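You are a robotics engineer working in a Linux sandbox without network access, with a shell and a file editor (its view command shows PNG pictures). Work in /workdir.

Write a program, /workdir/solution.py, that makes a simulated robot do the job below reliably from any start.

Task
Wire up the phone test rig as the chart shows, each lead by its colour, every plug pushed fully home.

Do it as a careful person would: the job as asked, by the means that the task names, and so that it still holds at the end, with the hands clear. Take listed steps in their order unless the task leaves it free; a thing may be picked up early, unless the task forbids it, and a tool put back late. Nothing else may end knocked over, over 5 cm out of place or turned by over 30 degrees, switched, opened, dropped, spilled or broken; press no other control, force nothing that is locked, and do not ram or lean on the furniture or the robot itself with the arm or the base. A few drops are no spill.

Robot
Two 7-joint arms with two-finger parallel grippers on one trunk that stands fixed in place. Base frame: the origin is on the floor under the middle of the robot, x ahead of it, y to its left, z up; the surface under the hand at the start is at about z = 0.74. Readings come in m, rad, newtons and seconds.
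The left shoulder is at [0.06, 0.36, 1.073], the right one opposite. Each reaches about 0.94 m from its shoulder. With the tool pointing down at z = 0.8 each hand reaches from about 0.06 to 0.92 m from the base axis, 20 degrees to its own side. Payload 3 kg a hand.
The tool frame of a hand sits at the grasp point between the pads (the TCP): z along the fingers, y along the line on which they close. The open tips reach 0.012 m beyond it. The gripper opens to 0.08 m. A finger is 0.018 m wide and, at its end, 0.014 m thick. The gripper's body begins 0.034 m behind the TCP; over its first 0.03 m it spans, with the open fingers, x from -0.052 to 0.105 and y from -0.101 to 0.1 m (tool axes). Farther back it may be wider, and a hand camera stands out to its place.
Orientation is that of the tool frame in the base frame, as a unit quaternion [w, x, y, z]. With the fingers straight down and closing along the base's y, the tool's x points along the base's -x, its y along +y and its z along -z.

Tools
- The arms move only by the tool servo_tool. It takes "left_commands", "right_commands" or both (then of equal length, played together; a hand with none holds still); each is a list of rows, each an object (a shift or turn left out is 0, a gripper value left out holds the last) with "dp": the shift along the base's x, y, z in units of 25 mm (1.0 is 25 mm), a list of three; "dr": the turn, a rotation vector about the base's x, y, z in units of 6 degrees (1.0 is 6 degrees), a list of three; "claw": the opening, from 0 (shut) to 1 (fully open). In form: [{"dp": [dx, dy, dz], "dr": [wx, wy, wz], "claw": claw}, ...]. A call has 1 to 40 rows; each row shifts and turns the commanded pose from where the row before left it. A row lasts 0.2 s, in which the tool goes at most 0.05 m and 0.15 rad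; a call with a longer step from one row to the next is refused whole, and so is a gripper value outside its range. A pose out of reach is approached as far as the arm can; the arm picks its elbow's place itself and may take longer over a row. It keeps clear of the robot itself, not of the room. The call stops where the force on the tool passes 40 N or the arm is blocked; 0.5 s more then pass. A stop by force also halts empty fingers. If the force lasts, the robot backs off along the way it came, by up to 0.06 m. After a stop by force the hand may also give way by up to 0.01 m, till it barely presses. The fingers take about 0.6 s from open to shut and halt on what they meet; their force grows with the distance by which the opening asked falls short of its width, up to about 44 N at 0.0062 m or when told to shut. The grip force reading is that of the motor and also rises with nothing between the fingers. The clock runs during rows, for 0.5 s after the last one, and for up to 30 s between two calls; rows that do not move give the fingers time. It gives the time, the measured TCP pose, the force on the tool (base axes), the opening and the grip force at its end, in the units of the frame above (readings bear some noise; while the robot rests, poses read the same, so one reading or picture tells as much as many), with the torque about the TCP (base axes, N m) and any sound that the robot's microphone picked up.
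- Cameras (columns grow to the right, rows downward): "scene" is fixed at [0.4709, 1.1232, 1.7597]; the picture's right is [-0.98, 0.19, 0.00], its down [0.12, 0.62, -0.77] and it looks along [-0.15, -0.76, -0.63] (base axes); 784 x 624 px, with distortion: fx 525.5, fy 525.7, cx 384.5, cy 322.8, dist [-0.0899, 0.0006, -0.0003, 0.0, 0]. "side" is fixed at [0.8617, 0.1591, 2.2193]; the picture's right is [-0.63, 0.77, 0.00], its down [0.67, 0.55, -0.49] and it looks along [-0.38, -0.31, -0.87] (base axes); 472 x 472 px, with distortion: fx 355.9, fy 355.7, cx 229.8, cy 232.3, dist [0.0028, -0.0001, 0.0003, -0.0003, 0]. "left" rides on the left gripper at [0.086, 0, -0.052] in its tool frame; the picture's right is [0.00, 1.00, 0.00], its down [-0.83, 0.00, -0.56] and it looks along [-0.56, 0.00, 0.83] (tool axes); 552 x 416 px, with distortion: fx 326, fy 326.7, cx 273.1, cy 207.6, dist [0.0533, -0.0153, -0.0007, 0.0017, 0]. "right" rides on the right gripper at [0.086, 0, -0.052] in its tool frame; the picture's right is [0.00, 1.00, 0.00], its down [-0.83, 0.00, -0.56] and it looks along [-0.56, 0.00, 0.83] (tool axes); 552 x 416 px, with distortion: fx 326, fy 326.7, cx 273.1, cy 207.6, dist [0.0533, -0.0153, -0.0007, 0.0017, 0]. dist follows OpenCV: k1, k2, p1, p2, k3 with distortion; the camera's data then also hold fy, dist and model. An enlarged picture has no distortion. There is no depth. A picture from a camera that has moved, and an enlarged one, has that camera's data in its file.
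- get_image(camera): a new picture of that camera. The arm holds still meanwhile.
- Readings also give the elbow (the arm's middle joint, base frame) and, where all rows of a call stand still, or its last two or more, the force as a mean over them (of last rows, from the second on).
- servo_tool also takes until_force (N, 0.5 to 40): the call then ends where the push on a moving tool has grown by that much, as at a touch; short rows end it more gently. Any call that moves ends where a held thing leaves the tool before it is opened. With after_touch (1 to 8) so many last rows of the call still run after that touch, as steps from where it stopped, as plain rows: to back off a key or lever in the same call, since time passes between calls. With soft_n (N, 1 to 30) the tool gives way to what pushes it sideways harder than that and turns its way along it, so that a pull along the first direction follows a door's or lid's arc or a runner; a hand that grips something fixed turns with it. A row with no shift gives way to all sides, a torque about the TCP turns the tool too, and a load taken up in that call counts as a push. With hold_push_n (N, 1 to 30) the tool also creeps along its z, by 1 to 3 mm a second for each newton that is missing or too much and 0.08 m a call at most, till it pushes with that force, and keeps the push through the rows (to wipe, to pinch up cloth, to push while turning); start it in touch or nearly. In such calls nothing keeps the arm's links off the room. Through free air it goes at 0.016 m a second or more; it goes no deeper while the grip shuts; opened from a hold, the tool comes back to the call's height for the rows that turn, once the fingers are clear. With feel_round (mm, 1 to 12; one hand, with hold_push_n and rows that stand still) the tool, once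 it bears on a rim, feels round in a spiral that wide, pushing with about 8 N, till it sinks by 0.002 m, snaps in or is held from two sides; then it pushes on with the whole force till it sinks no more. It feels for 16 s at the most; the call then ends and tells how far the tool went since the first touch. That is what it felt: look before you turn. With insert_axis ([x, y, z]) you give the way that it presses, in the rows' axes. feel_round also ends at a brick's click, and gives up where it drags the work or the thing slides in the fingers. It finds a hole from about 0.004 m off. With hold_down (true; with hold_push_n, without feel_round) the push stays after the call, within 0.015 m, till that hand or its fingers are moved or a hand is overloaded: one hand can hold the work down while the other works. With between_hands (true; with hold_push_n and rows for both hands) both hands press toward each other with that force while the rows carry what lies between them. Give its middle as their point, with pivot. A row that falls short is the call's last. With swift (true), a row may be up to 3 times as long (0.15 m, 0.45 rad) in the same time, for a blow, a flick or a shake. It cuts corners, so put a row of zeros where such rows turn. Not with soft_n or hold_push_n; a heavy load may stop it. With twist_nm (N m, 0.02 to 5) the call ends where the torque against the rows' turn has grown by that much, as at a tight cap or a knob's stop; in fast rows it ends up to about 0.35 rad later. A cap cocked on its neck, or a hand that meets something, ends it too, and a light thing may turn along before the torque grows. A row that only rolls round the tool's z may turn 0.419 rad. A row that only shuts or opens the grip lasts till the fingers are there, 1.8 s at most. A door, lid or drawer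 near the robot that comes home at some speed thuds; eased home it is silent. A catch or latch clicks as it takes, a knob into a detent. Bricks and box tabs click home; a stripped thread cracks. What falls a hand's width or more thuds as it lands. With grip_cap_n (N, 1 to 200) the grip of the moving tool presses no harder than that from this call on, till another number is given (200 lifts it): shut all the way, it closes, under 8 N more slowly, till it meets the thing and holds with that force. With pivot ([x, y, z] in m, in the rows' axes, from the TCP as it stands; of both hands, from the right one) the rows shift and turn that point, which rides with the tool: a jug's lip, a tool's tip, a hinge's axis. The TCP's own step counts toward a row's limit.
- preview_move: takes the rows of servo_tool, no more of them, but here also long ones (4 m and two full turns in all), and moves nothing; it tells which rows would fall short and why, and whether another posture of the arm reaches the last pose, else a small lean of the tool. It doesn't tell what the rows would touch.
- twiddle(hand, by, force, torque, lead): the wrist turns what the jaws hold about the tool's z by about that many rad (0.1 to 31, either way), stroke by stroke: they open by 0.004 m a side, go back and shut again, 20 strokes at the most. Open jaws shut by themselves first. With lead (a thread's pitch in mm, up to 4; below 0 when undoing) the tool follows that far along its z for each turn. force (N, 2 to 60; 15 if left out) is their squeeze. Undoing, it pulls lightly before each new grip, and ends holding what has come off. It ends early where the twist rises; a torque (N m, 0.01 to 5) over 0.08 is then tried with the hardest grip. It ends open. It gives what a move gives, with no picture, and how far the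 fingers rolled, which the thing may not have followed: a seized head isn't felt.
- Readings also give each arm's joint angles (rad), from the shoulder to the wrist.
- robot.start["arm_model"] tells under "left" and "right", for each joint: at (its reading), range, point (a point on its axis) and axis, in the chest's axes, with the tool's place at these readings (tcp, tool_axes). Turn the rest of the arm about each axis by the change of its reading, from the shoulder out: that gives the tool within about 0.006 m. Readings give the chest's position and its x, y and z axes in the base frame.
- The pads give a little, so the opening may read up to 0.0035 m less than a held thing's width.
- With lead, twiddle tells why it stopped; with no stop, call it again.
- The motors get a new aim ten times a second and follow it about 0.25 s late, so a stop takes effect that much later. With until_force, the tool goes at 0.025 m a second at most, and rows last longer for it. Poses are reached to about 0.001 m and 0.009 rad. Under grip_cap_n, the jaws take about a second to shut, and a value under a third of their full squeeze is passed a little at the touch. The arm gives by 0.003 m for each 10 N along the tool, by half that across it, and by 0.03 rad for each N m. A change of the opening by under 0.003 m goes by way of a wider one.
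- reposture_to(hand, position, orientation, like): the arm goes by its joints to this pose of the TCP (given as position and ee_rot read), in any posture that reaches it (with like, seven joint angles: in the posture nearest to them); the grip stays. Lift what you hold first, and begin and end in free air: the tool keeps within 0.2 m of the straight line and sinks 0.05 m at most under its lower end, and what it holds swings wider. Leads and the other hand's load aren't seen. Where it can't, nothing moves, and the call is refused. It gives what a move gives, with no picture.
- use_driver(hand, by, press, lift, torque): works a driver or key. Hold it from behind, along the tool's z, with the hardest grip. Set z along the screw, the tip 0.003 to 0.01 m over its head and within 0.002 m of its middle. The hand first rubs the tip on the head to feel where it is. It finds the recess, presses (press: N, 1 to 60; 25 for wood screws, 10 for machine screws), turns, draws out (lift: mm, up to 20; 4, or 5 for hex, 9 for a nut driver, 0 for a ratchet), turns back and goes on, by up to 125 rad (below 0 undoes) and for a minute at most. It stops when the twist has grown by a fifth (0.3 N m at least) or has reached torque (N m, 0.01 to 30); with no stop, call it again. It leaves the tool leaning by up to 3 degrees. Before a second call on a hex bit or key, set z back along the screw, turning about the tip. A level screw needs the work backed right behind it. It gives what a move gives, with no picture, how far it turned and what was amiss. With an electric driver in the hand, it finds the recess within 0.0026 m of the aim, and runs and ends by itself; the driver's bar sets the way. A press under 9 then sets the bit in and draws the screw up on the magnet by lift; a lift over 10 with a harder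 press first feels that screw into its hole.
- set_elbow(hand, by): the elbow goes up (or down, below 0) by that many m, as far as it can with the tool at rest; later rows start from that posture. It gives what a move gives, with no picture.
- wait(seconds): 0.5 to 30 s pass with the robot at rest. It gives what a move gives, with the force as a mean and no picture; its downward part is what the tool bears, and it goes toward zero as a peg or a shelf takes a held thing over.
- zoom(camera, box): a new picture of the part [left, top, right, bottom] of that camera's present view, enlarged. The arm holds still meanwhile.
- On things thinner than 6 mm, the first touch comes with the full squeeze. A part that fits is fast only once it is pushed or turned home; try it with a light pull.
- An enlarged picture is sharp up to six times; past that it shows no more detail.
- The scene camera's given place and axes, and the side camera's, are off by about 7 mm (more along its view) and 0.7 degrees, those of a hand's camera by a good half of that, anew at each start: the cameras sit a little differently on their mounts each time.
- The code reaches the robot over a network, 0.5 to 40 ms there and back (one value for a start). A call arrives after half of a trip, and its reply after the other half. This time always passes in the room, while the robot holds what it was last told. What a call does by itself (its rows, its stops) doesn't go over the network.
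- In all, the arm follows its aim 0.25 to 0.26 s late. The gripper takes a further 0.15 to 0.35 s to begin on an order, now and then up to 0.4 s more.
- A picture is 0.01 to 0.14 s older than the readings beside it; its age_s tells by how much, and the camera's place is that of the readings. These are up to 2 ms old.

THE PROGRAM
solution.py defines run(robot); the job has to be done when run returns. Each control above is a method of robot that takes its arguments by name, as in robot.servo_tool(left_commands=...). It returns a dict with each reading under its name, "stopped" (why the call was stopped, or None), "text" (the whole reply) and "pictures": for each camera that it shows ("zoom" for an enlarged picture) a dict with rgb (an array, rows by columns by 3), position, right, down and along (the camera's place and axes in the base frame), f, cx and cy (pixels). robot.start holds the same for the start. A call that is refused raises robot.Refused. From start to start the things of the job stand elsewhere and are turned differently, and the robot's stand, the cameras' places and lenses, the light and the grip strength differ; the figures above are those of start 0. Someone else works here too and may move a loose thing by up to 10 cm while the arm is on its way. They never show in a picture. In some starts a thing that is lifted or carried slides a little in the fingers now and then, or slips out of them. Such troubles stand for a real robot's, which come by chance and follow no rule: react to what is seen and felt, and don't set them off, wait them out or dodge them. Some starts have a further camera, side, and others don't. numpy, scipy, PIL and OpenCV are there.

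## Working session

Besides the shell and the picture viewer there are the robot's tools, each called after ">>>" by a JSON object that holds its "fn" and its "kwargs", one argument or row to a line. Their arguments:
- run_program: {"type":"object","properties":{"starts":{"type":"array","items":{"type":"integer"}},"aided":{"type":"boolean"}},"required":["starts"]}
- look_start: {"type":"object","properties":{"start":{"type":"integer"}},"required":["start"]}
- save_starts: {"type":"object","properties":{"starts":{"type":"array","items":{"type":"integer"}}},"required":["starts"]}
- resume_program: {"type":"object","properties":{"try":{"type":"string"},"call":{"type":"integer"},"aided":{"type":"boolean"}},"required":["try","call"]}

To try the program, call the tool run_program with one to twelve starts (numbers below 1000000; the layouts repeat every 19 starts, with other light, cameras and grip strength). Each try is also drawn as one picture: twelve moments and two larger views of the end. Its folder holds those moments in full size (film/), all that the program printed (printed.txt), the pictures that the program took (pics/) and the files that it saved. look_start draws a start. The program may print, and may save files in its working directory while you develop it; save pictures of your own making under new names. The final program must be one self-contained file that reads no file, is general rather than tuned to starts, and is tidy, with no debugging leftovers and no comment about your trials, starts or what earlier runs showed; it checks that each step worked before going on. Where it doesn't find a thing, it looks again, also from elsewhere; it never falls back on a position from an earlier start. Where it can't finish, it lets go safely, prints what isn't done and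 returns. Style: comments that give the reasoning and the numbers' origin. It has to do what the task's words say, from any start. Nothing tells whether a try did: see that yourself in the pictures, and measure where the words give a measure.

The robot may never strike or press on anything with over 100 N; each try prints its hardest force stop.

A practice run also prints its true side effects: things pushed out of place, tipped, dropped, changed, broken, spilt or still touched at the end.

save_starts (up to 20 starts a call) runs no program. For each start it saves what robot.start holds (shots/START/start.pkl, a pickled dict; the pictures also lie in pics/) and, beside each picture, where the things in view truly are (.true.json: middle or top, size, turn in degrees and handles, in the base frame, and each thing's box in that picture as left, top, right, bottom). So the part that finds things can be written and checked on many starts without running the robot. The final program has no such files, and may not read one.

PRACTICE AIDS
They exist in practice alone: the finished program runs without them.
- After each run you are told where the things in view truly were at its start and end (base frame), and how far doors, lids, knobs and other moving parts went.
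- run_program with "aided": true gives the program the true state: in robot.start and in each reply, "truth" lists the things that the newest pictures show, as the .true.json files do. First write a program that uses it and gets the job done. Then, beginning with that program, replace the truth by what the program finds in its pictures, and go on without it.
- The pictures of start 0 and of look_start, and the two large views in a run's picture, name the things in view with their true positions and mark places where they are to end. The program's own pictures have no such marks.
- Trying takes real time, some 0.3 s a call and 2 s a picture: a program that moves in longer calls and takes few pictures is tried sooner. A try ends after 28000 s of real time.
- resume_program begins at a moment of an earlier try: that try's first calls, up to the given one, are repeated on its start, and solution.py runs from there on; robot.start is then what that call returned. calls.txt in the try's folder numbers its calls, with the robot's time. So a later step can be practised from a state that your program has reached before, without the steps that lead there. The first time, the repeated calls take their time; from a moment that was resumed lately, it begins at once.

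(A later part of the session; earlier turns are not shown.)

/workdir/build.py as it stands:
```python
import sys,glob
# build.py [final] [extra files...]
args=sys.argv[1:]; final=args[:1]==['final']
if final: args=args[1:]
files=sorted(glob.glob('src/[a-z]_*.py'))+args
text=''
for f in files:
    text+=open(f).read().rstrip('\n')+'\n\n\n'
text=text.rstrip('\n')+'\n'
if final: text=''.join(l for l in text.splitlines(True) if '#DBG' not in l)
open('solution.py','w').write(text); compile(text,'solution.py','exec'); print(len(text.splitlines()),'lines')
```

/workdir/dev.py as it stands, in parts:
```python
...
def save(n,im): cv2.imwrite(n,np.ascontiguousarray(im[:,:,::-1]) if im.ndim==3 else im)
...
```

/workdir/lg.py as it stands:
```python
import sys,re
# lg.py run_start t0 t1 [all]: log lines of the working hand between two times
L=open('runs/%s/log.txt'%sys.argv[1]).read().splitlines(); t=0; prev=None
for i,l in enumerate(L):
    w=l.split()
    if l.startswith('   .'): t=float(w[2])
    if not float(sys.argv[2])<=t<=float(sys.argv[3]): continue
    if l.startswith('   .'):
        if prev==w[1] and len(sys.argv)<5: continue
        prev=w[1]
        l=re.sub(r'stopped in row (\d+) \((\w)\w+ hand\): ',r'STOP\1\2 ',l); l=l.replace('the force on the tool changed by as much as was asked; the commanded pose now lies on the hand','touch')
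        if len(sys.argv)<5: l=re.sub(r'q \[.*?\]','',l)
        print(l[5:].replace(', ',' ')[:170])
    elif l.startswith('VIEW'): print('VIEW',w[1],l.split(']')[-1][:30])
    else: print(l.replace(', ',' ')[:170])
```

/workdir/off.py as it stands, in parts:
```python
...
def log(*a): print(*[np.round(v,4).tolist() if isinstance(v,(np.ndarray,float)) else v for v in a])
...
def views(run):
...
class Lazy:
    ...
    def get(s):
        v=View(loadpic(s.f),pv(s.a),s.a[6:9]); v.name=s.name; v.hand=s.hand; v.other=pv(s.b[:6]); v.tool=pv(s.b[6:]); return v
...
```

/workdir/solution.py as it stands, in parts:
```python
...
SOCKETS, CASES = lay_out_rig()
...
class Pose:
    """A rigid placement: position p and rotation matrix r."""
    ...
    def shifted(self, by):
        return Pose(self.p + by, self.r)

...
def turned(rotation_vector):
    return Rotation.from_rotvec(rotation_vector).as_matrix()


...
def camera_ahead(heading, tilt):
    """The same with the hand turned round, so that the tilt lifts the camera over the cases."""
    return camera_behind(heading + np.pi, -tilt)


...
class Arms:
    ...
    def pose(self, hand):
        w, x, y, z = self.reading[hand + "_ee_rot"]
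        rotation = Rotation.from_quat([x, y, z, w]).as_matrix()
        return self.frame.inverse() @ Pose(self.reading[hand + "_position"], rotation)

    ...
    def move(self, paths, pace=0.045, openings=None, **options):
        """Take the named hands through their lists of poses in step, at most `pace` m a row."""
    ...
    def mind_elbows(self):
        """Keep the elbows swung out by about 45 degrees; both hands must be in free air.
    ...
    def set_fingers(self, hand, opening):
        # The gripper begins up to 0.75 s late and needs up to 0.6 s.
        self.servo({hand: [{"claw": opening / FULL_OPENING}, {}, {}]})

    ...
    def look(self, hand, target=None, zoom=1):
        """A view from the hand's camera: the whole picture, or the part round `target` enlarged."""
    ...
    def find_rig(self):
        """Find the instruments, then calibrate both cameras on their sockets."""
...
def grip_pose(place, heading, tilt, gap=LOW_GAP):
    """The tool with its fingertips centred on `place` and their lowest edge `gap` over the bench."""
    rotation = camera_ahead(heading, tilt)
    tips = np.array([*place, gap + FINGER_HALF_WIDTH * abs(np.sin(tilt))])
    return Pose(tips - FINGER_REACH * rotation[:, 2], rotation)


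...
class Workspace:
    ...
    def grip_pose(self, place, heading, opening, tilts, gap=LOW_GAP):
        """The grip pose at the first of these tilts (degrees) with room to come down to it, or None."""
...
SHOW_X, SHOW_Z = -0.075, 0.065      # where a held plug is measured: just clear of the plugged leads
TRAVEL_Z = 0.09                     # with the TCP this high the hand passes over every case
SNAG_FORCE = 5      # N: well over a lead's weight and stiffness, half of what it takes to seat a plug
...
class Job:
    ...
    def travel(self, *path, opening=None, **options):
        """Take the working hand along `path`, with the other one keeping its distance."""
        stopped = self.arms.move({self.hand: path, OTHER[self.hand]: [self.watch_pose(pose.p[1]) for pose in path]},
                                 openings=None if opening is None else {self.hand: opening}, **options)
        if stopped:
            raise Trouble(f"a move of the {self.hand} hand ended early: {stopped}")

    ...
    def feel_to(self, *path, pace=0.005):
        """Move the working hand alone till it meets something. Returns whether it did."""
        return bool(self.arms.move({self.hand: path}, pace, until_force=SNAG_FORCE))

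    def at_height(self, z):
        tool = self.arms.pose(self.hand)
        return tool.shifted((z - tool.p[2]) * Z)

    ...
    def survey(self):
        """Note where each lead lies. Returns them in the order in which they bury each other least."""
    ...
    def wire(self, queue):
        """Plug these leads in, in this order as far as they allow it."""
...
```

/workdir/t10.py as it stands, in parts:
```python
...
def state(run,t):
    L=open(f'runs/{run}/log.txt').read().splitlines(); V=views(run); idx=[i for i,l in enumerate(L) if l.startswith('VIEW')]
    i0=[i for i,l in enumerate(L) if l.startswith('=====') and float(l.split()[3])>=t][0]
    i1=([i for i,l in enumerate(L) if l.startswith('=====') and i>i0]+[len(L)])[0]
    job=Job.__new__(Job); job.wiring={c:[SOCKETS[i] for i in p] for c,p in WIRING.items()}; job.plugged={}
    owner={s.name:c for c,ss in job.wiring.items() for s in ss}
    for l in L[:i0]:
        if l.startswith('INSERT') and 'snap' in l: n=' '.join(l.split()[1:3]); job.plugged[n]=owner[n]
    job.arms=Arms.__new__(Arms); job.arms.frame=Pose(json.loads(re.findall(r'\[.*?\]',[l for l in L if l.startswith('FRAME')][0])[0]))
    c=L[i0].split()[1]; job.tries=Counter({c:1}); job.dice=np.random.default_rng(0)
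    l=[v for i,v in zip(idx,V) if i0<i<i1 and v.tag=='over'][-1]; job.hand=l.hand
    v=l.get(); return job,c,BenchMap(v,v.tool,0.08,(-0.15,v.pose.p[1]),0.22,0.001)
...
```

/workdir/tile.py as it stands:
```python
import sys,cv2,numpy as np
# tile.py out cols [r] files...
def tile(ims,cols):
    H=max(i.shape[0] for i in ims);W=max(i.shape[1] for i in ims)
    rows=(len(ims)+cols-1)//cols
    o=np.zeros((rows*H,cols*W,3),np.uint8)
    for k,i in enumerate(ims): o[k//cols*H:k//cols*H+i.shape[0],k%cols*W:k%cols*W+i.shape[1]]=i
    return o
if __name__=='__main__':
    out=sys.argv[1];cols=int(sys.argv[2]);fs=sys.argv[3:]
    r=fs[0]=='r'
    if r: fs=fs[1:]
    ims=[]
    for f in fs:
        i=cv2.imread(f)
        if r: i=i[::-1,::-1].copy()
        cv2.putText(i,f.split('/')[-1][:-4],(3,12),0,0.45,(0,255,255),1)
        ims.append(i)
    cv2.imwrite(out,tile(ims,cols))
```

View /workdir/v/a.png

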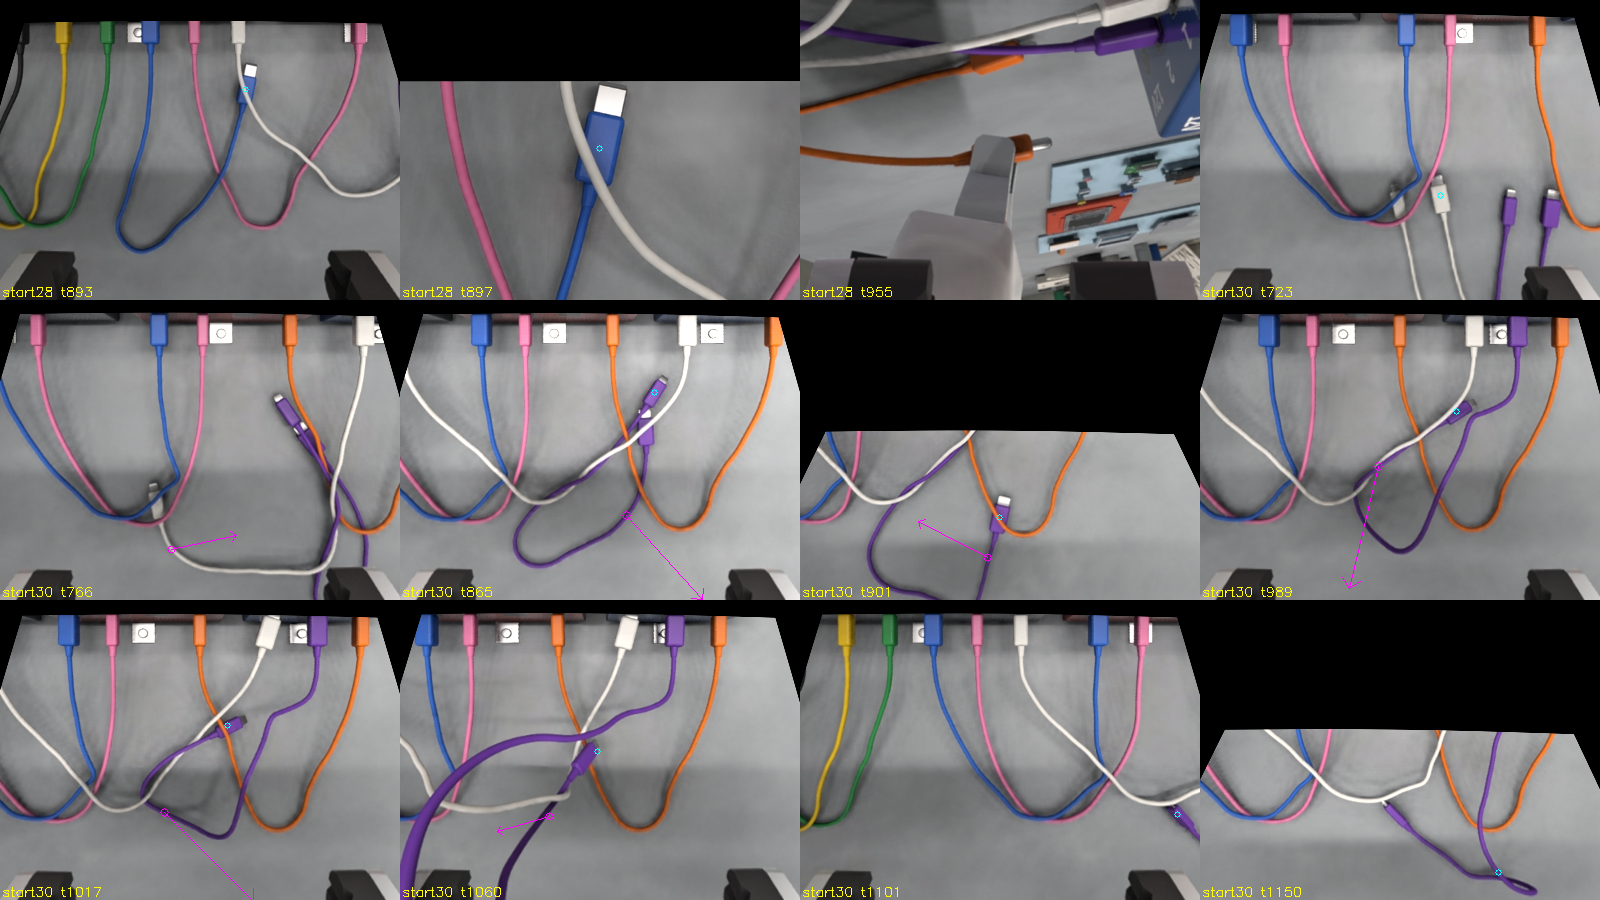

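```bash
cd /workdir && cat > t22.py <<'E'
from off import *
# find overview pictures with a lead near the fingers (thick saturated blob)
out=[]
for run in sorted(glob.glob('runs/01[2-5]_start*')):
    run=run.split('/')[-1]
    try: V=views(run)
    except Exception as e: continue
    L=open(f'runs/{run}/log.txt').read().splitlines(); T={};t=0
    for l in L:
        if l.startswith('   .'): t=float(l.split()[2])
        elif l.startswith('VIEW'): T[l.split()[1]]=t
    for l in V:
        if not l.tag.startswith('over'): continue
        im=cv2.imread(l.f)[...,::-1].astype(np.float32)/l.a[6:9]
        sat=(1-(im.min(2)+12)/(im.max(2)+12))>0.35
        sat[:200]=0
        d=cv2.distanceTransform(sat.astype(np.uint8),cv2.DIST_L2,3)
        # long thick thing
        n=(d>6.5).sum()
        if n>150: out.append((int(n),run,T.get(l.l.split()[1]),l.f))
out.sort(reverse=True)
for o in out[:16]: print(o[:3])
ims=[]
for n,run,t,f in out[:12]:
    im=cv2.resize(cv2.imread(f)[...,::-1],(400,300),interpolation=cv2.INTER_AREA).copy(); cv2.putText(im,'%s t%s'%(run,t),(2,12),0,.45,(255,255,0),1); ims.append(im)
save('v/a.png',tile(ims,4))
E
rm -f v/a.png; timeout 550 python3 t22.py
```

```text
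(3737, '012_start10', 882.5)
(3522, '012_start10', 844.0)
(3408, '012_start17', 640.1)
(3385, '012_start14', 1269.8)
(3195, '015_start31', 739.9)
(3051, '012_start13', 777.1)
(2812, '012_start14', 944.2)
(2773, '012_start13', 819.7)
(2746, '015_start24', 328.5)
(2567, '012_start15', 1409.4)
(2513, '012_start14', 897.1)
(2486, '015_start37', 646.8)
(2436, '015_start26', 821.9)
(2406, '012_start6', 592.3)
(2354, '015_start24', 366.7)
(2318, '015_start29', 818.1)
```

View /workdir/v/a.png

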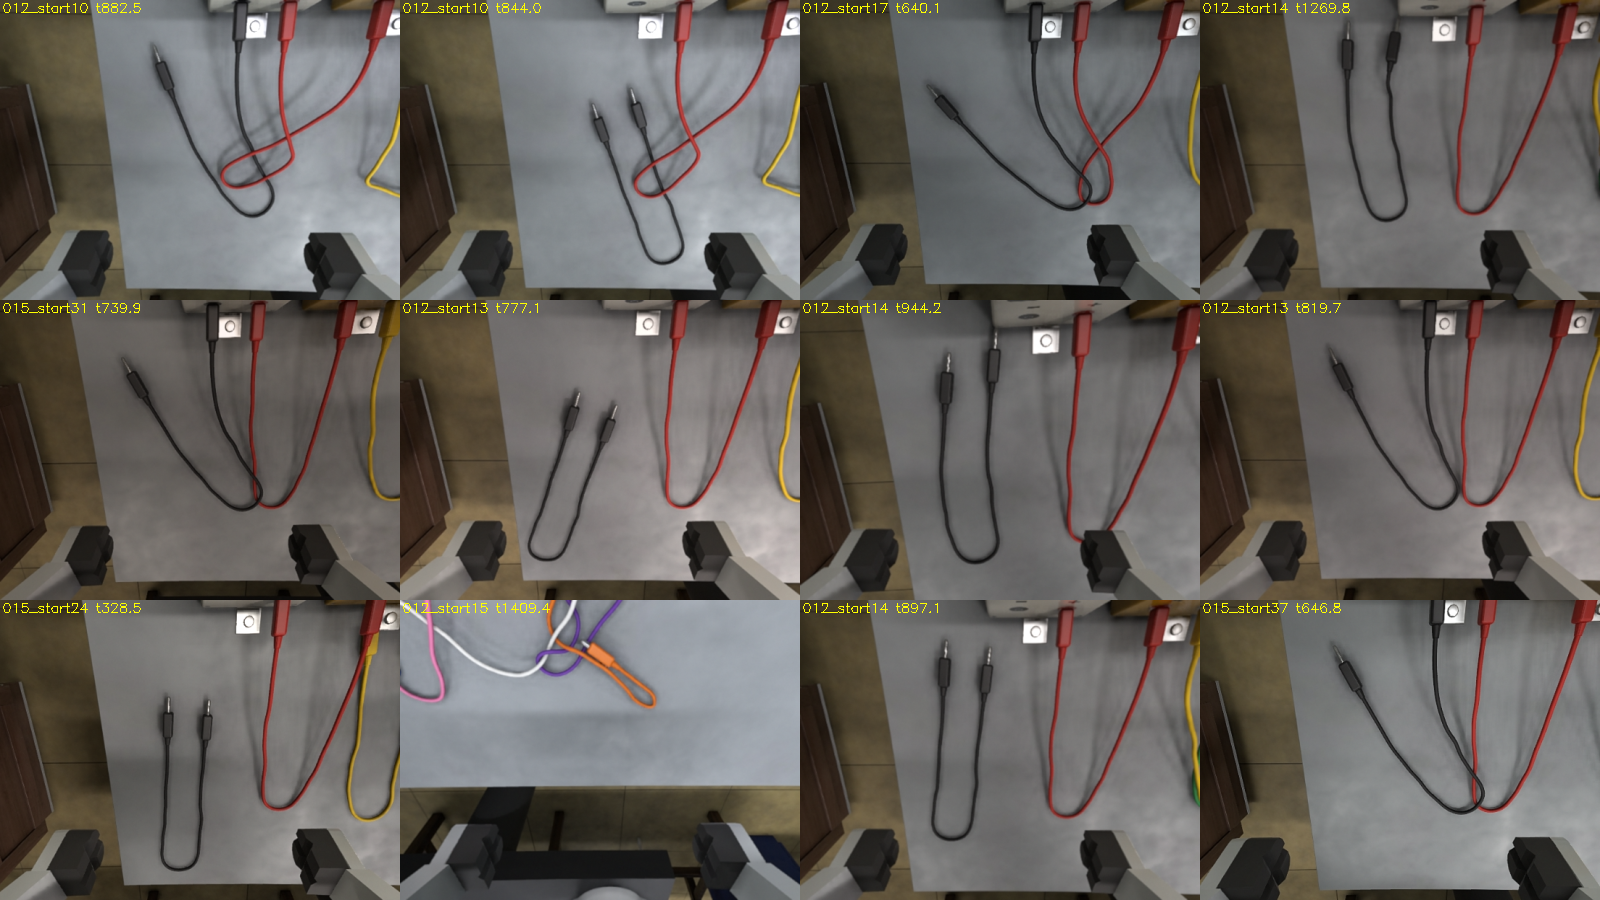

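```bash
cd /workdir && cat > t22.py <<'E'
from off import *
out=[]
for run in sorted(glob.glob('runs/0*_start*'))[-60:]:
    run=run.split('/')[-1]
    try: V=views(run)
    except Exception as e: continue
    L=open(f'runs/{run}/log.txt').read().splitlines(); T={};t=0
    for l in L:
        if l.startswith('   .'): t=float(l.split()[2])
        elif l.startswith('VIEW'): T[l.split()[1]]=t
    for l in V:
        if not l.tag.startswith('over'): continue
        im=(cv2.imread(l.f)[250:,:,::-1].astype(np.float32)/l.a[6:9]).astype(np.float32)
        hsv=cv2.cvtColor(im/255,cv2.COLOR_RGB2HSV)
        sat=(hsv[...,1]>0.35)&(hsv[...,2]>0.2)&(~((hsv[...,0]>15)&(hsv[...,0]<70))|((hsv[...,1]>0.65)&(hsv[...,2]>0.45)))
        d=cv2.distanceTransform(sat.astype(np.uint8),cv2.DIST_L2,3)
        n=(d[50:]>4.5).sum()
        if n>30: out.append((int(n),run,T.get(l.l.split()[1]),l.f))
out.sort(reverse=True)
pickle.dump(out,open('hook.pkl','wb'))
print(len(out))
ims=[]
for n,run,t,f in out[:16]:
    im=cv2.resize(cv2.imread(f)[...,::-1],(400,300),interpolation=cv2.INTER_AREA).copy(); cv2.putText(im,'%s t%s'%(run,t),(2,12),0,.45,(255,255,0),1); ims.append(im)
save('v/a.png',tile(ims,4))
E
rm -f v/a.png; timeout 550 python3 t22.py
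```

```text
53
```

View /workdir/v/a.png

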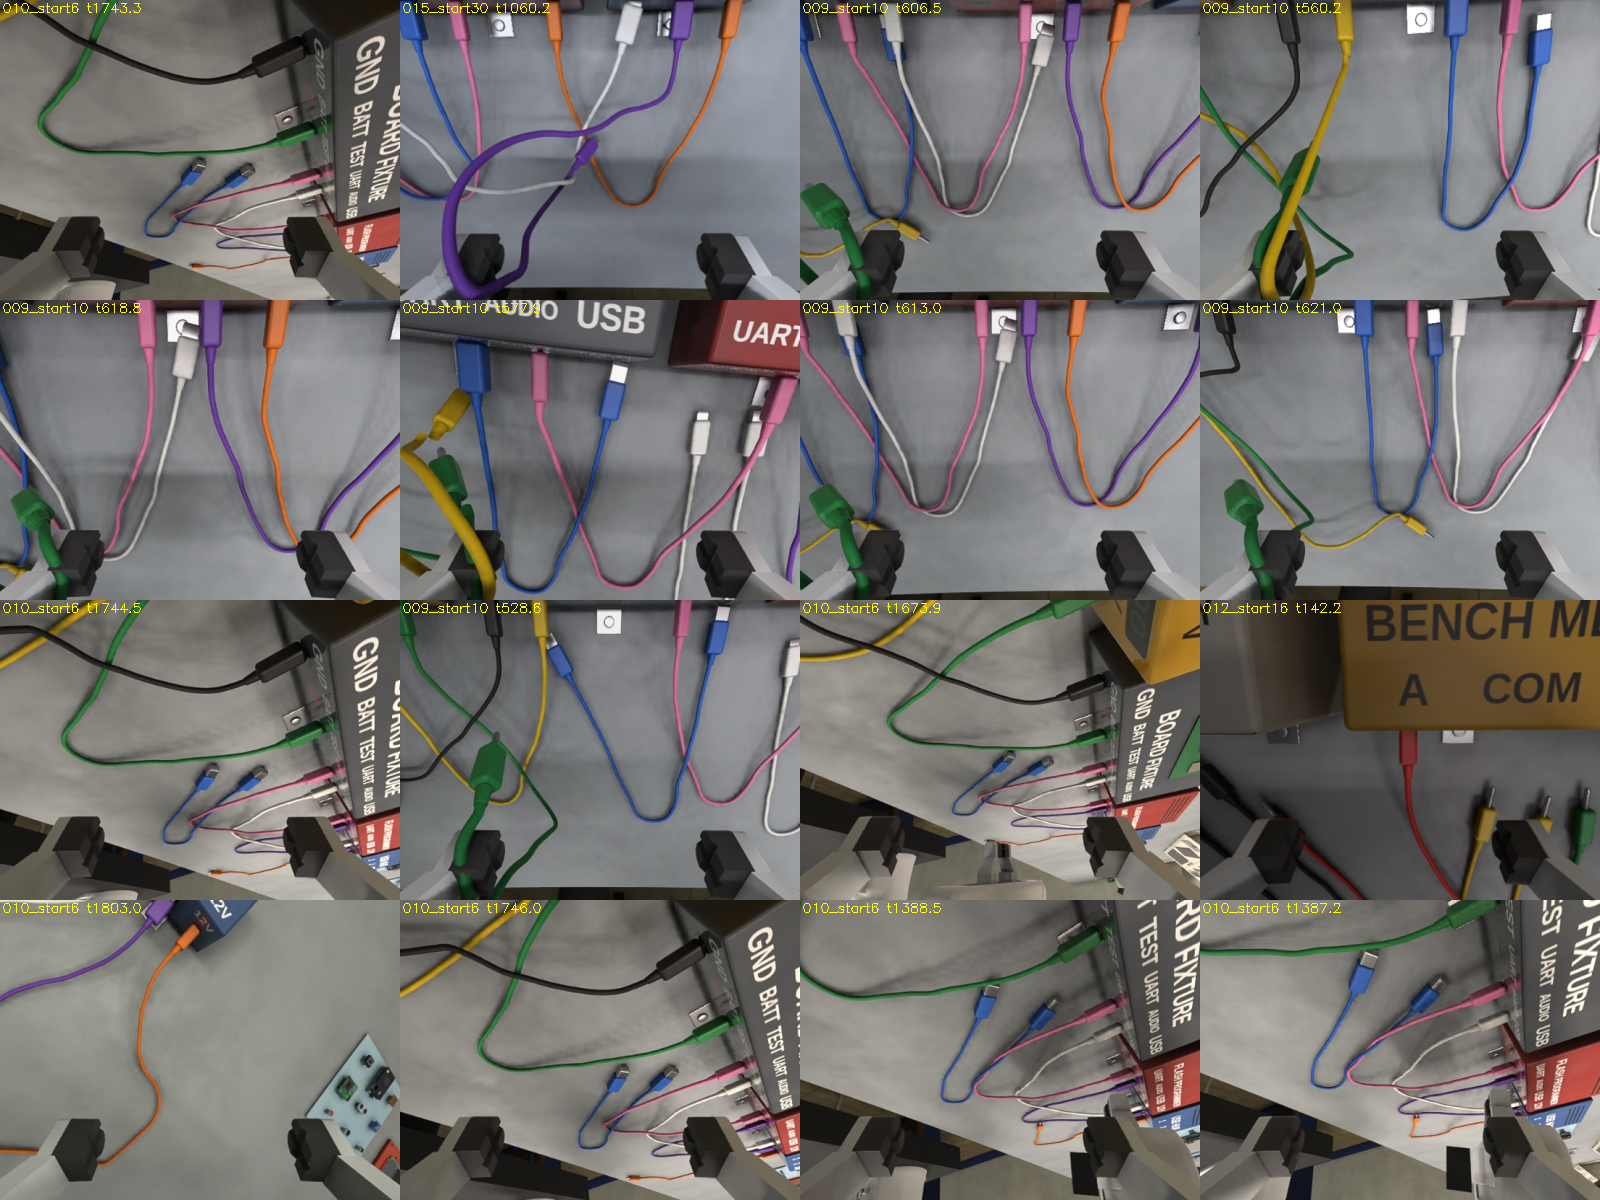

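```bash
cd /workdir && rm -f v/a.png; python3 sh.py 015_start31:148:410:450:490:520:560:787:830:870:935:980:1020:1080:1140:1285:1857; python3 summ.py 015 31 all | cut -c1-300 | head -14
```

```text
## 015_start31 Not done: the white lead is not plugged into FIXTURE USB; the white lead is not plugged into HUB 1 E58
  purple@36: g1.0 OK | g0.3 OK
  white@148: g0.0 OK | g6.0 P3 | P3 | g0.2 OK
  yellow@334: g0.0 OK | g1.1 OK
  blue@410: g4.0H OK | g17.9H P14 <missed blue cable> | g10.1H P13 | unseen P10 <missed blue cable> | unseen P13 <missed blue cable>
  red@614: g0.0 OK | g3.5H OK
  black@694: g0.8 OK | g0.3 OK
  pink@787: g34.7H P30 <missed pink cable> | g41.5H P26 | g2.0 <pink sits badly in> | g3.3H P44
  green@935: g40.9H P97 <missed green cable> | g40.8H P144 | g5.1H OK | g- P30 <stop force tool changed by as much> <caught while rising> <slack> | pop! g- P10 | g27.2H P101 <landed 0.012 m too high> 40N | g15.2H <green cable cannot be reached>
  orange@1198: g0.1 OK | g1.5 OK
  blue@1285: g1.0 <closed 0.0170 m blue> | g2.0 P12 | g2.9H <closed 0.0172 m blue> | g3.2H P19
  pink@1422: g0.2 OK | g4.6 OK
  green@1519: g4.4H OK
  blue@1573: g1.7 <closed 0.0111 m blue> | g1.7 P8 | unseen P22 40N | g0.2 q0.19 q0.17 OK E
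```

View /workdir/v/a.png

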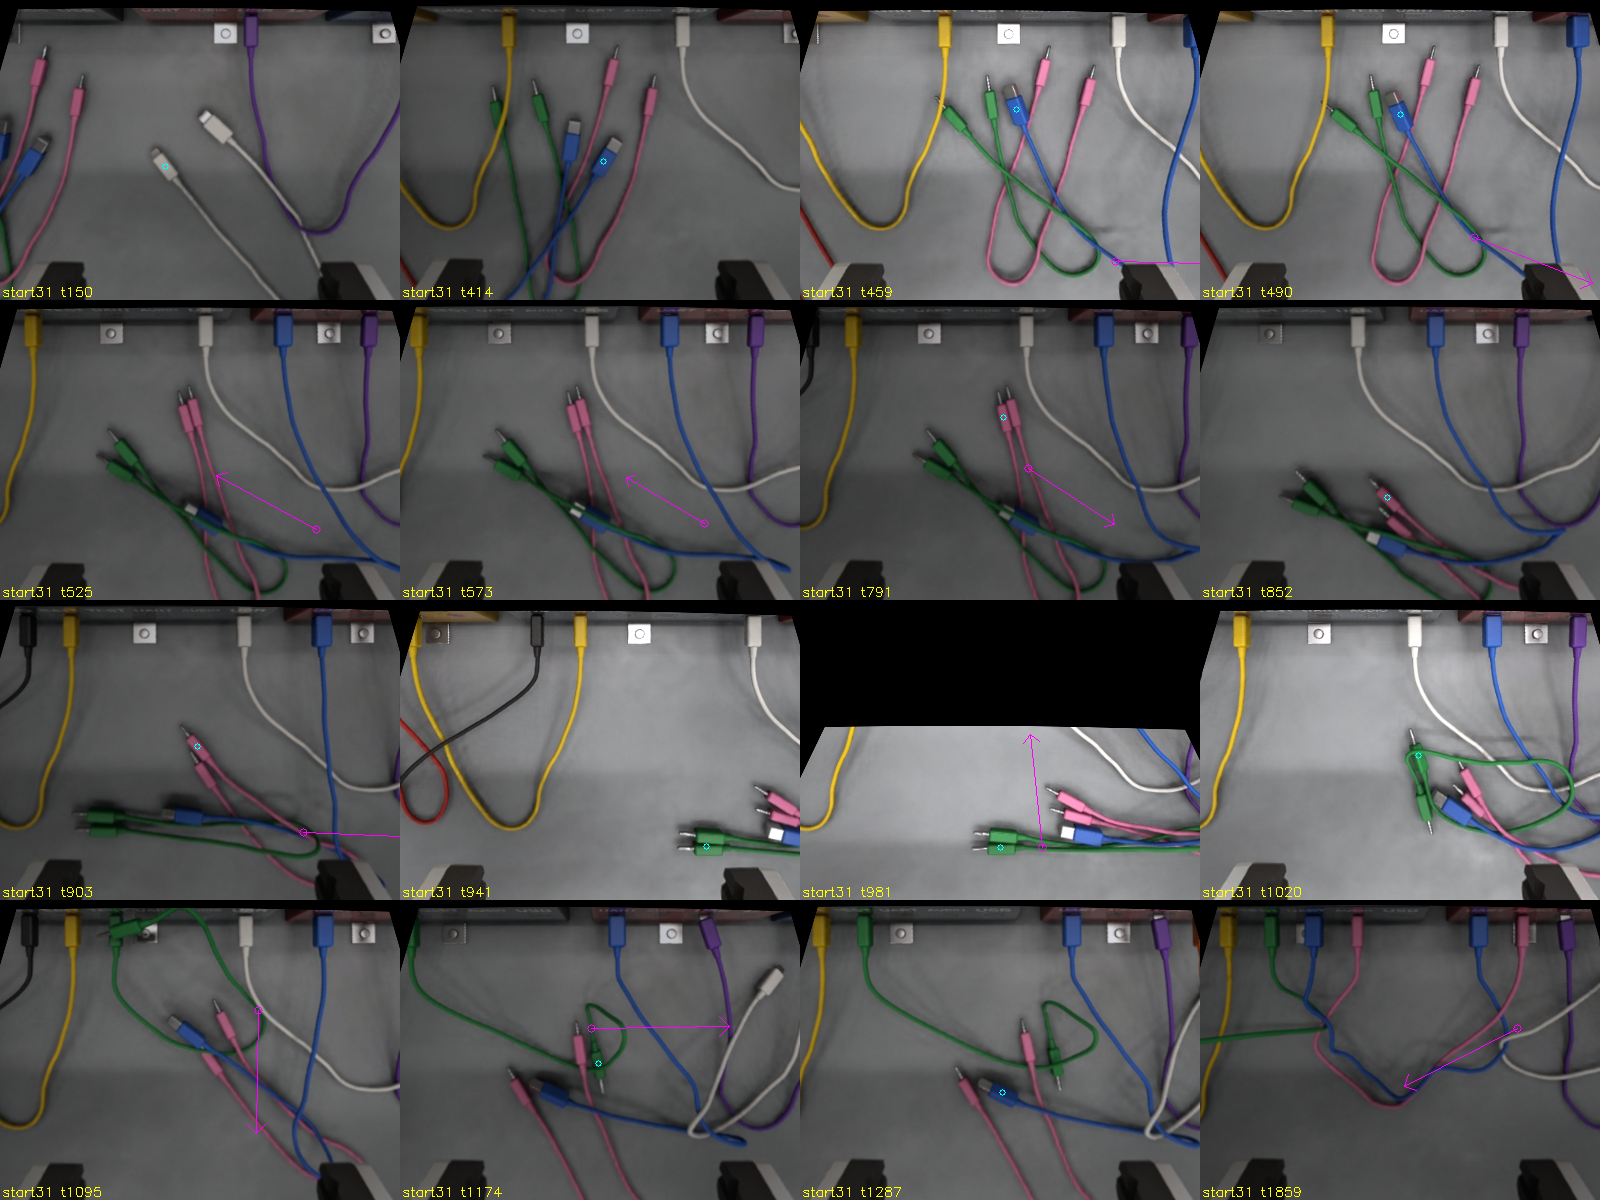

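```bash
cd /workdir && python3 lg.py 015_start30 985 1062 | cut -c1-140 | grep -v VIEW | head -60;  python3 summ.py 015 30 all | grep -E "purple|white" | cut -c1-900
```

```text
425 985.0 r [-0.021 -0.7347 0.0468] e [0.0 0.0 0.0] F [-1.3 -1.1 0.1] w 0.0232   
426 987.7 r [-0.0322 -0.7354 0.0893] e [0.8 -0.7 -0.7] F [-0.2 0.7 0.5] w 0.0232   
===== purple 1 987.7
427 989.4 r [-0.1204 -0.6316 0.1872] e [-0.8 0.1 -0.3] F [0.3 -0.1 0.2] w 0.08   
FOUND purple [(0.39 [-0.092 -0.691] -54 'usb-c')]
429 992.8 r [-0.1619 -0.6907 0.0973] e [0.1 0.4 -0.2] F [0.6 0.1 0.6] w 0.08   
CLOSE purple 0.7194 [-0.0911 -0.6898] -57.8992 PROGRAMMER USB grip (9.2 0.0245 -48 20) False HIGH
PULL purple 4.4918 [-0.1463 -0.6118 0.013] -53.602 [-0.2687 -0.5822 0.013] -13.602 spot -0.1868 -0.6318
431 997.8 r [-0.1457 -0.6113 0.0899] e [0.6 0.5 -0.1] F [0.6 0.1 -0.6] w 0.0134   
432 999.2 r [-0.1465 -0.6113 0.0505] e [-0.2 0.5 -0.5] F [0.7 0.1 0.0] w 0.0134   
433 1001.5 r [-0.1459 -0.6127 0.0178] e [0.4 -0.9 0.8] F [-0.3 -0.4 0.6] w 0.0135   
434 1003.2 r [-0.1462 -0.6113 0.0125] e [0.1 0.5 1.5] F [-0.8 -0.3 -0.5] w 0.0134   STOP6r the force on the tool changed by as much as was a
435 1004.3 r [-0.1463 -0.6124 0.0128] e [-0.1 -1.1 -0.2] F [-0.1 -0.2 0.2] w 0.0135   
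436 1005.9 r [-0.1463 -0.6122 0.0128] e [-0.1 -0.9 -0.2] F [-0.1 -0.9 -0.6] w 0.0031   
PINCH 0.0031 -0.0002
437 1008.1 r [-0.1616 -0.6081 0.023] e [107.2 -25.7 0.0] F [1.1 -0.7 -0.2] w 0.0031   STOP6r the force on the tool changed by as much as was
438 1009.5 r [-0.1611 -0.6081 0.016] e [0.5 -0.0 0.0] F [2.4 -0.1 -0.3] w 0.0031   
TROUBLE a move of the right hand ended early: stopped in row 6 (right hand): the force on the tool changed by as much as was asked; the comm
439 1011.0 r [-0.161 -0.6081 0.016] e [0.6 0.0 0.0] F [-0.2 -0.1 0.4] w 0.0112   
440 1014.9 r [-0.1732 -0.6081 0.0892] e [-0.2 0.0 -0.8] F [0.3 -0.1 0.3] w 0.0112   
===== purple 2 1014.9
441 1017.2 r [-0.1198 -0.6323 0.1879] e [-0.2 -0.5 0.4] F [0.2 0.4 0.8] w 0.0796   
FOUND purple [(0.65 [-0.107 -0.662] -64 'usb-c')]
443 1020.6 r [-0.1768 -0.6619 0.0967] e [-0.4 -0.1 -0.8] F [0.1 -0.1 0.3] w 0.0796   
CLOSE purple 0.7458 [-0.1058 -0.6607] -68.4549 PROGRAMMER USB grip (25.8 0.0316 -100 20) False HIGH
PULL purple 14.8562 [-0.1923 -0.5981 0.013] -115.2422 [-0.2818 -0.6868 0.013] -135.2422 spot -0.1577 -0.6684
445 1027.3 r [-0.1928 -0.5974 0.0897] e [-0.5 0.6 -0.3] F [-0.1 0.9 0.7] w 0.0129   
446 1028.6 r [-0.193 -0.597 0.0511] e [-0.7 1.0 0.1] F [0.2 -0.3 -0.5] w 0.0129   
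447 1029.8 r [-0.1931 -0.5979 0.0513] e [-0.8 0.1 0.3] F [-1.2 -0.8 -0.1] w 0.0129   
448 1030.9 r [-0.1923 -0.5982 0.0511] e [0.0 -0.2 0.1] F [-0.4 0.4 -0.5] w 0.0129   
449 1033.2 r [-0.1923 -0.598 0.016] e [0.0 0.0 -1.0] F [-0.5 0.9 0.4] w 0.0129   
450 1034.9 r [-0.1924 -0.598 0.0123] e [-0.1 0.0 1.3] F [-0.5 -0.3 0.6] w 0.0129   STOP5r the force on the tool changed by as much as was as
451 1036.0 r [-0.1924 -0.598 0.0123] e [0.0 0.0 -0.5] F [0.4 0.3 -0.2] w 0.0129   
452 1037.6 r [-0.1924 -0.598 0.0123] e [0.0 0.0 -0.5] F [0.7 0.8 0.0] w 0.0022   
PINCH 0.0022 -0.0007
453 1044.0 r [-0.2759 -0.6828 0.024] e [5.8 3.9 1.0] F [2.2 0.3 -0.8] w 0.0022   STOP12r the force on the tool changed by as much as was ask
454 1045.3 r [-0.2765 -0.6823 0.0153] e [-0.6 0.5 -0.7] F [5.3 -0.0 1.1] w 0.0022   
TROUBLE a move of the right hand ended early: stopped in row 12 (right hand): the force on the tool changed by as much as was asked; the com
455 1046.9 r [-0.2771 -0.6819 0.0154] e [-1.2 0.9 -0.6] F [2.2 0.3 -0.1] w 0.0101   
456 1049.6 r [-0.2816 -0.6824 0.054] e [7.5 -0.5 -36.0] F [6.1 -0.2 0.0] w 0.0109   STOP11r the force on the tool changed by as much as was 
NOTE caught while rising
457 1051.0 r [-0.2824 -0.6823 0.0483] e [-0.8 0.1 -0.7] F [7.3 -0.8 -0.1] w 0.0109   
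NOTE slack
458 1053.1 r [-0.2546 -0.6852 0.0478] e [-2.0 0.5 -0.5] F [-0.5 0.3 -1.4] w 0.01   
459 1055.8 r [-0.2555 -0.6858 0.09] e [-0.9 -0.6 0.0] F [0.4 0.6 0.2] w 0.01   
===== purple 3 1055.8
460 1060.2 r [-0.1187 -0.6679 0.1872] e [0.9 0.5 -0.3] F [-0.5 0.8 0.4] w 0.0798   
## 015_start30 Not done: the white lead is not plugged into HUB 1 E19
  white@722: g0.1 OK | unseen P4 | g0.0 OK
  purple@862: g9.3H P7 | g11.3 P6 | g0.0 OK | g9.2H P4 <stop force tool changed by as much> | g25.8H P15 <stop force tool changed by as much> <caught while rising> <slack> | g11.5H P8 | g0.0 <closed 0.0072 m purple> | g1.6 <purple cable cannot be reached> | g1.6 <purple cable cannot be reached> | g1.6 <closed 0.0033 m purple> | g0.5 P5 | g5.2H <closed 0.0065 m purple> | g5.5H P17 <missed purple cable> | g5.7H <closed 0.0070 m purple> | g5.7H P16 | g0.0 <closed 0.0136 m purple> | g0.0 P20 | g3.4H OK E
  CHECK HUB 1 white 0.15 [-10.7, 2.7, 2.9]
  CHECK HUB 2 purple 0.76 [-1.5, 0.0, -4.3]
  white@1473: g3.4 <closed 0.0000 m white> pop! <caught while rising> | pop! g0.0 P4 <missed white cable> | g0.0 OK
  white@2150: unseen P17 <missed white cable> | unseen P18 <missed white cable> | unseen P18 <missed white cable> 40N | pop! g0.6 <closed 0.0160 m white> | g0.6 P45 <landed 0.009 m too high> | g0.0 P50 <landed 0.008 m too high> | g0.5 <closed 0.0156 m white> | g0.4 P38 <missed white cable> | g48.5H P41 | g6.2H OK
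```

```bash
cd /workdir && rm -f v/a.png; python3 sh.py 015_start30:1200:1473:1500:1530:2150:2200:2240:2275:2310:2350:2390:2430
```

```text
(no output)
```

View /workdir/v/a.png

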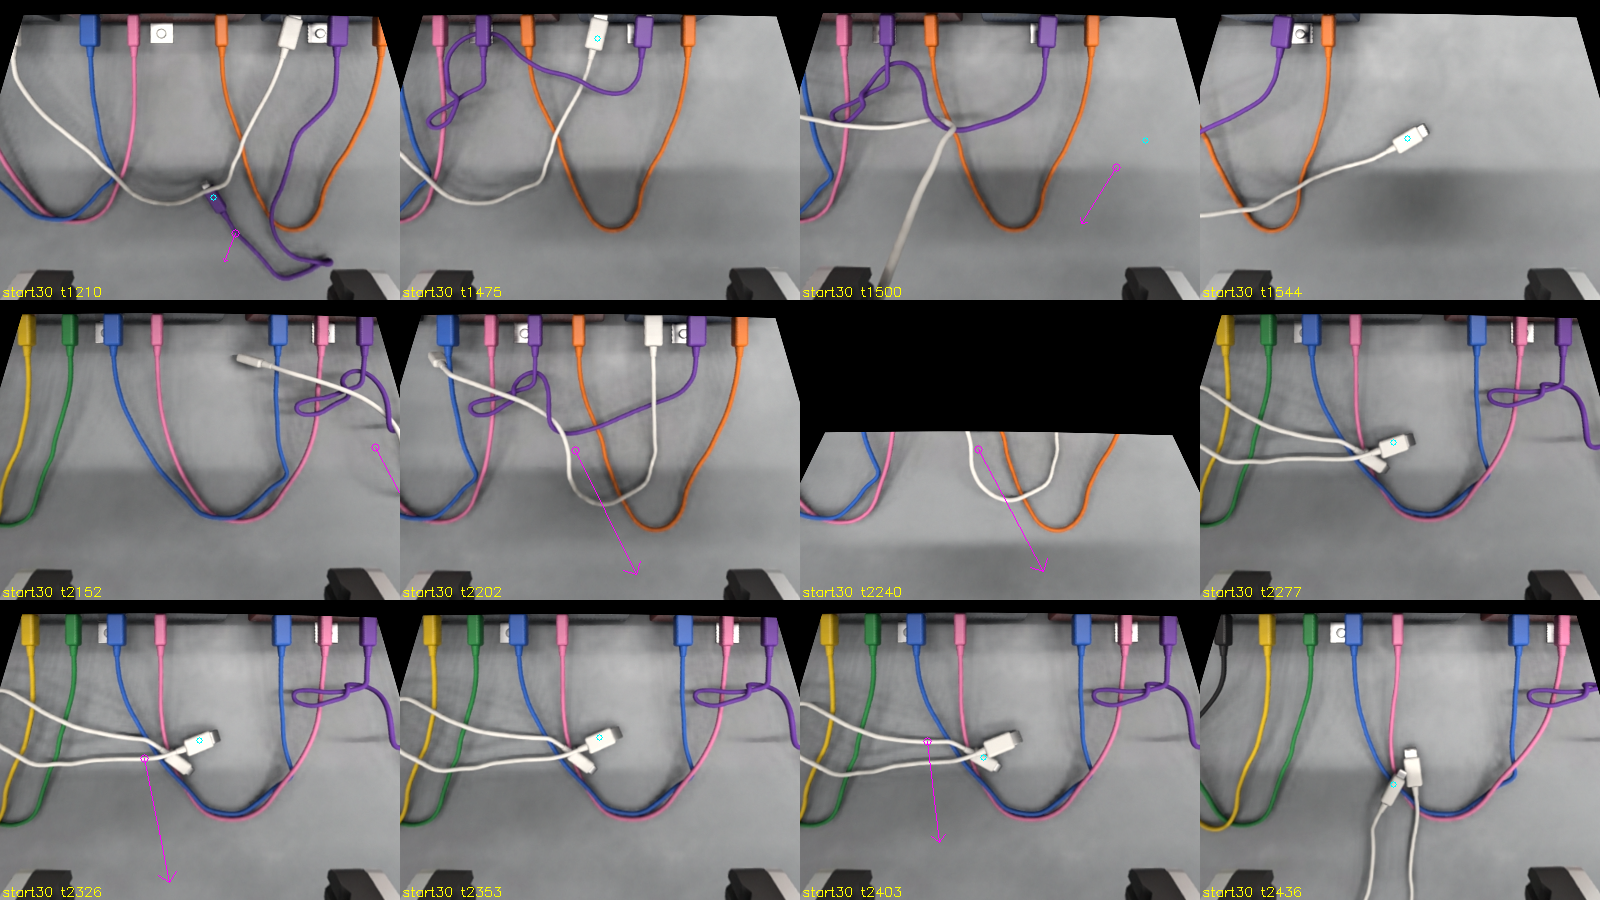

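```bash
cd /workdir && cp -r src src_015 && cp solution.py sol_015.py && cat > x_hook.py <<'E'
def _work(self):
    arms=self.arms
    arms.find_rig()
    S=SOCKETS
    self.wiring={'yellow':[S[3],S[6]]}
    self.sightings={}
    self.survey()
    self.wire(['yellow'])
    self.hand=h='left'
    def snap(name):
        arms.tag='exp '+name
        arms.look(h); 
    def side(name):
        arms.tag='exs '+name
        arms.look('right',arms.pose(h).p,1.6)
    # finger profile
    self.travel(Pose([SHOW_X-0.03,-0.2,0.10],camera_ahead(np.pi/2,0)),opening=0.02); arms.tag='prof'; arms.look('right',arms.pose(h).p,4)
    sock=S[3]
    def hook(sgn):
        tool=grip_pose((-0.062,sock.place[1]-0.002),0,np.radians(25))
        self.travel(tool.shifted(0.08*Z),opening=0.03)
        self.feel_to(tool.shifted(0.004*Z),pace=0.01)
        arms.set_fingers(h,0.0)
        self.feel_to(arms.pose(h).shifted([-0.03,sgn*0.03,0.01]))
        arms.set_fingers(h,0.010)
        self.feel_to(self.at_height(TRAVEL_Z))
    for k,(sgn,man) in enumerate(product((1,-1),('open','sweep','roll','twist'))):
        log('=====','trial',k,sgn,man)
        hook(sgn)
        side('%d hooked'%k); snap('%d hooked'%k)
        arms.set_fingers(h,0.08)
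        here=Pose([-0.12,arms.pose(h).p[1],0.09],camera_ahead(0,np.radians(10)))
        self.feel_to(here,pace=0.01)
        snap('%d opened'%k)
        if man=='sweep':
            for d in (0.1,-0.1,0):
                self.feel_to(here.shifted([0,d,-0.03]),pace=0.02)
            self.feel_to(here)
        elif man=='roll':
            up=here.shifted(0.02*Z)
            for a in (50,-50,0):
                arms.move({h:[Pose(up.p,turned(np.radians(a)*X)@up.r)]},0.02,until_force=SNAG_FORCE)
        elif man=='twist':
            for a in (55,-55,0):
                arms.move({h:[Pose(here.p,turned(np.radians(a)*Z)@here.r)]},0.02,until_force=SNAG_FORCE)
        snap('%d %s'%(k,man))
        # reset: sweep low both ways
        for d in (0.12,-0.12,0):
            self.feel_to(here.shifted([-0.02,d,-0.045]),pace=0.02)
        self.feel_to(here)
        snap('%d reset'%k)
        arms.mind_elbows()
Job.work=_work
E
python3 build.py x_hook.py && python3 -c "import ast;ast.parse(open('solution.py').read())"
```

```text
1630 lines
```

>>> {"fn": "run_program", "kwargs": {
  "starts": [0]
}}

```text
start 0: the program ran to its end; ended at 528 s after 220 calls; force stops 0; side effects: none; picture: runs/016_start0/film.png
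truly, at the start (base frame, m): black test lead middle [0.514, 0.303, 0.743]; black plug middle [0.621, 0.37, 0.745], turned -66.0 degrees; black plug middle [0.633, 0.329, 0.745], turned -66.0 degrees; red test lead middle [0.504, 0.247, 0.744]; red plug middle [0.621, 0.289, 0.745], turned -79.0 degrees; red plug middle [0.629, 0.248, 0.745], turned -81.0 degrees; yellow test lead middle [0.53, 0.177, 0.743]; yellow plug middle [0.653, 0.183, 0.745], turned -101.0 degrees; yellow plug middle [0.651, 0.155, 0.746], turned -89.0 degrees; green test lead middle [0.538, 0.156, 0.745]; green plug middle [0.649, 0.099, 0.745], turned -124.0 degrees; green plug middle [0.623, 0.067, 0.745], turned -123.0 degrees; blue test lead middle [0.51, -0.008, 0.742]; blue plug middle [0.633, -0.019, 0.746], turned -105.0 degrees; blue plug middle [0.622, -0.059, 0.746], turned -105.0 degrees; pink test lead middle [0.526, -0.152, 0.742]
truly, at the end (base frame, m): black test lead middle [0.514, 0.303, 0.743]; black plug middle [0.621, 0.37, 0.745], turned -66.0 degrees; black plug middle [0.633, 0.329, 0.745], turned -66.0 degrees; red test lead middle [0.504, 0.248, 0.743]; red plug middle [0.621, 0.289, 0.745], turned -79.0 degrees; red plug middle [0.629, 0.248, 0.745], turned -82.0 degrees; yellow test lead middle [0.595, 0.144, 0.775]; yellow plug middle [0.702, 0.195, 0.776], turned -90.0 degrees; yellow plug middle [0.702, 0.047, 0.776], turned -90.0 degrees; green test lead middle [0.561, 0.14, 0.744]; green plug middle [0.668, 0.089, 0.745], turned 71.0 degrees; green plug middle [0.634, 0.044, 0.746], turned 28.0 degrees; blue test lead middle [0.51, -0.008, 0.742]; blue plug middle [0.633, -0.019, 0.746], turned -105.0 degrees; blue plug middle [0.622, -0.059, 0.746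], turned -105.0 degrees; pink test lead middle [0.526, -0.152, 0.742]
All 2 plugs are home as the chart shows.
```

```bash
cd /workdir && cat > t23.py <<'E'
from off import *
V=views(sys.argv[1]); ims=[]
for l in V:
    if l.tag.startswith(tuple(sys.argv[2].split(','))):
        im=cv2.resize(cv2.imread(l.f)[...,::-1],(int(sys.argv[3]),int(sys.argv[3])*3//4),interpolation=cv2.INTER_AREA).copy(); cv2.putText(im,l.tag[:24],(2,12),0,.45,(255,255,0),1); ims.append(im)
save('v/a.png',tile(ims,int(sys.argv[4])))
E
rm -f v/a.png; python3 t23.py 016_start0 prof,exs 520 3; cp v/a.png v/b.png;  python3 t23.py 016_start0 exp 200 8
```

```text
(no output)
```

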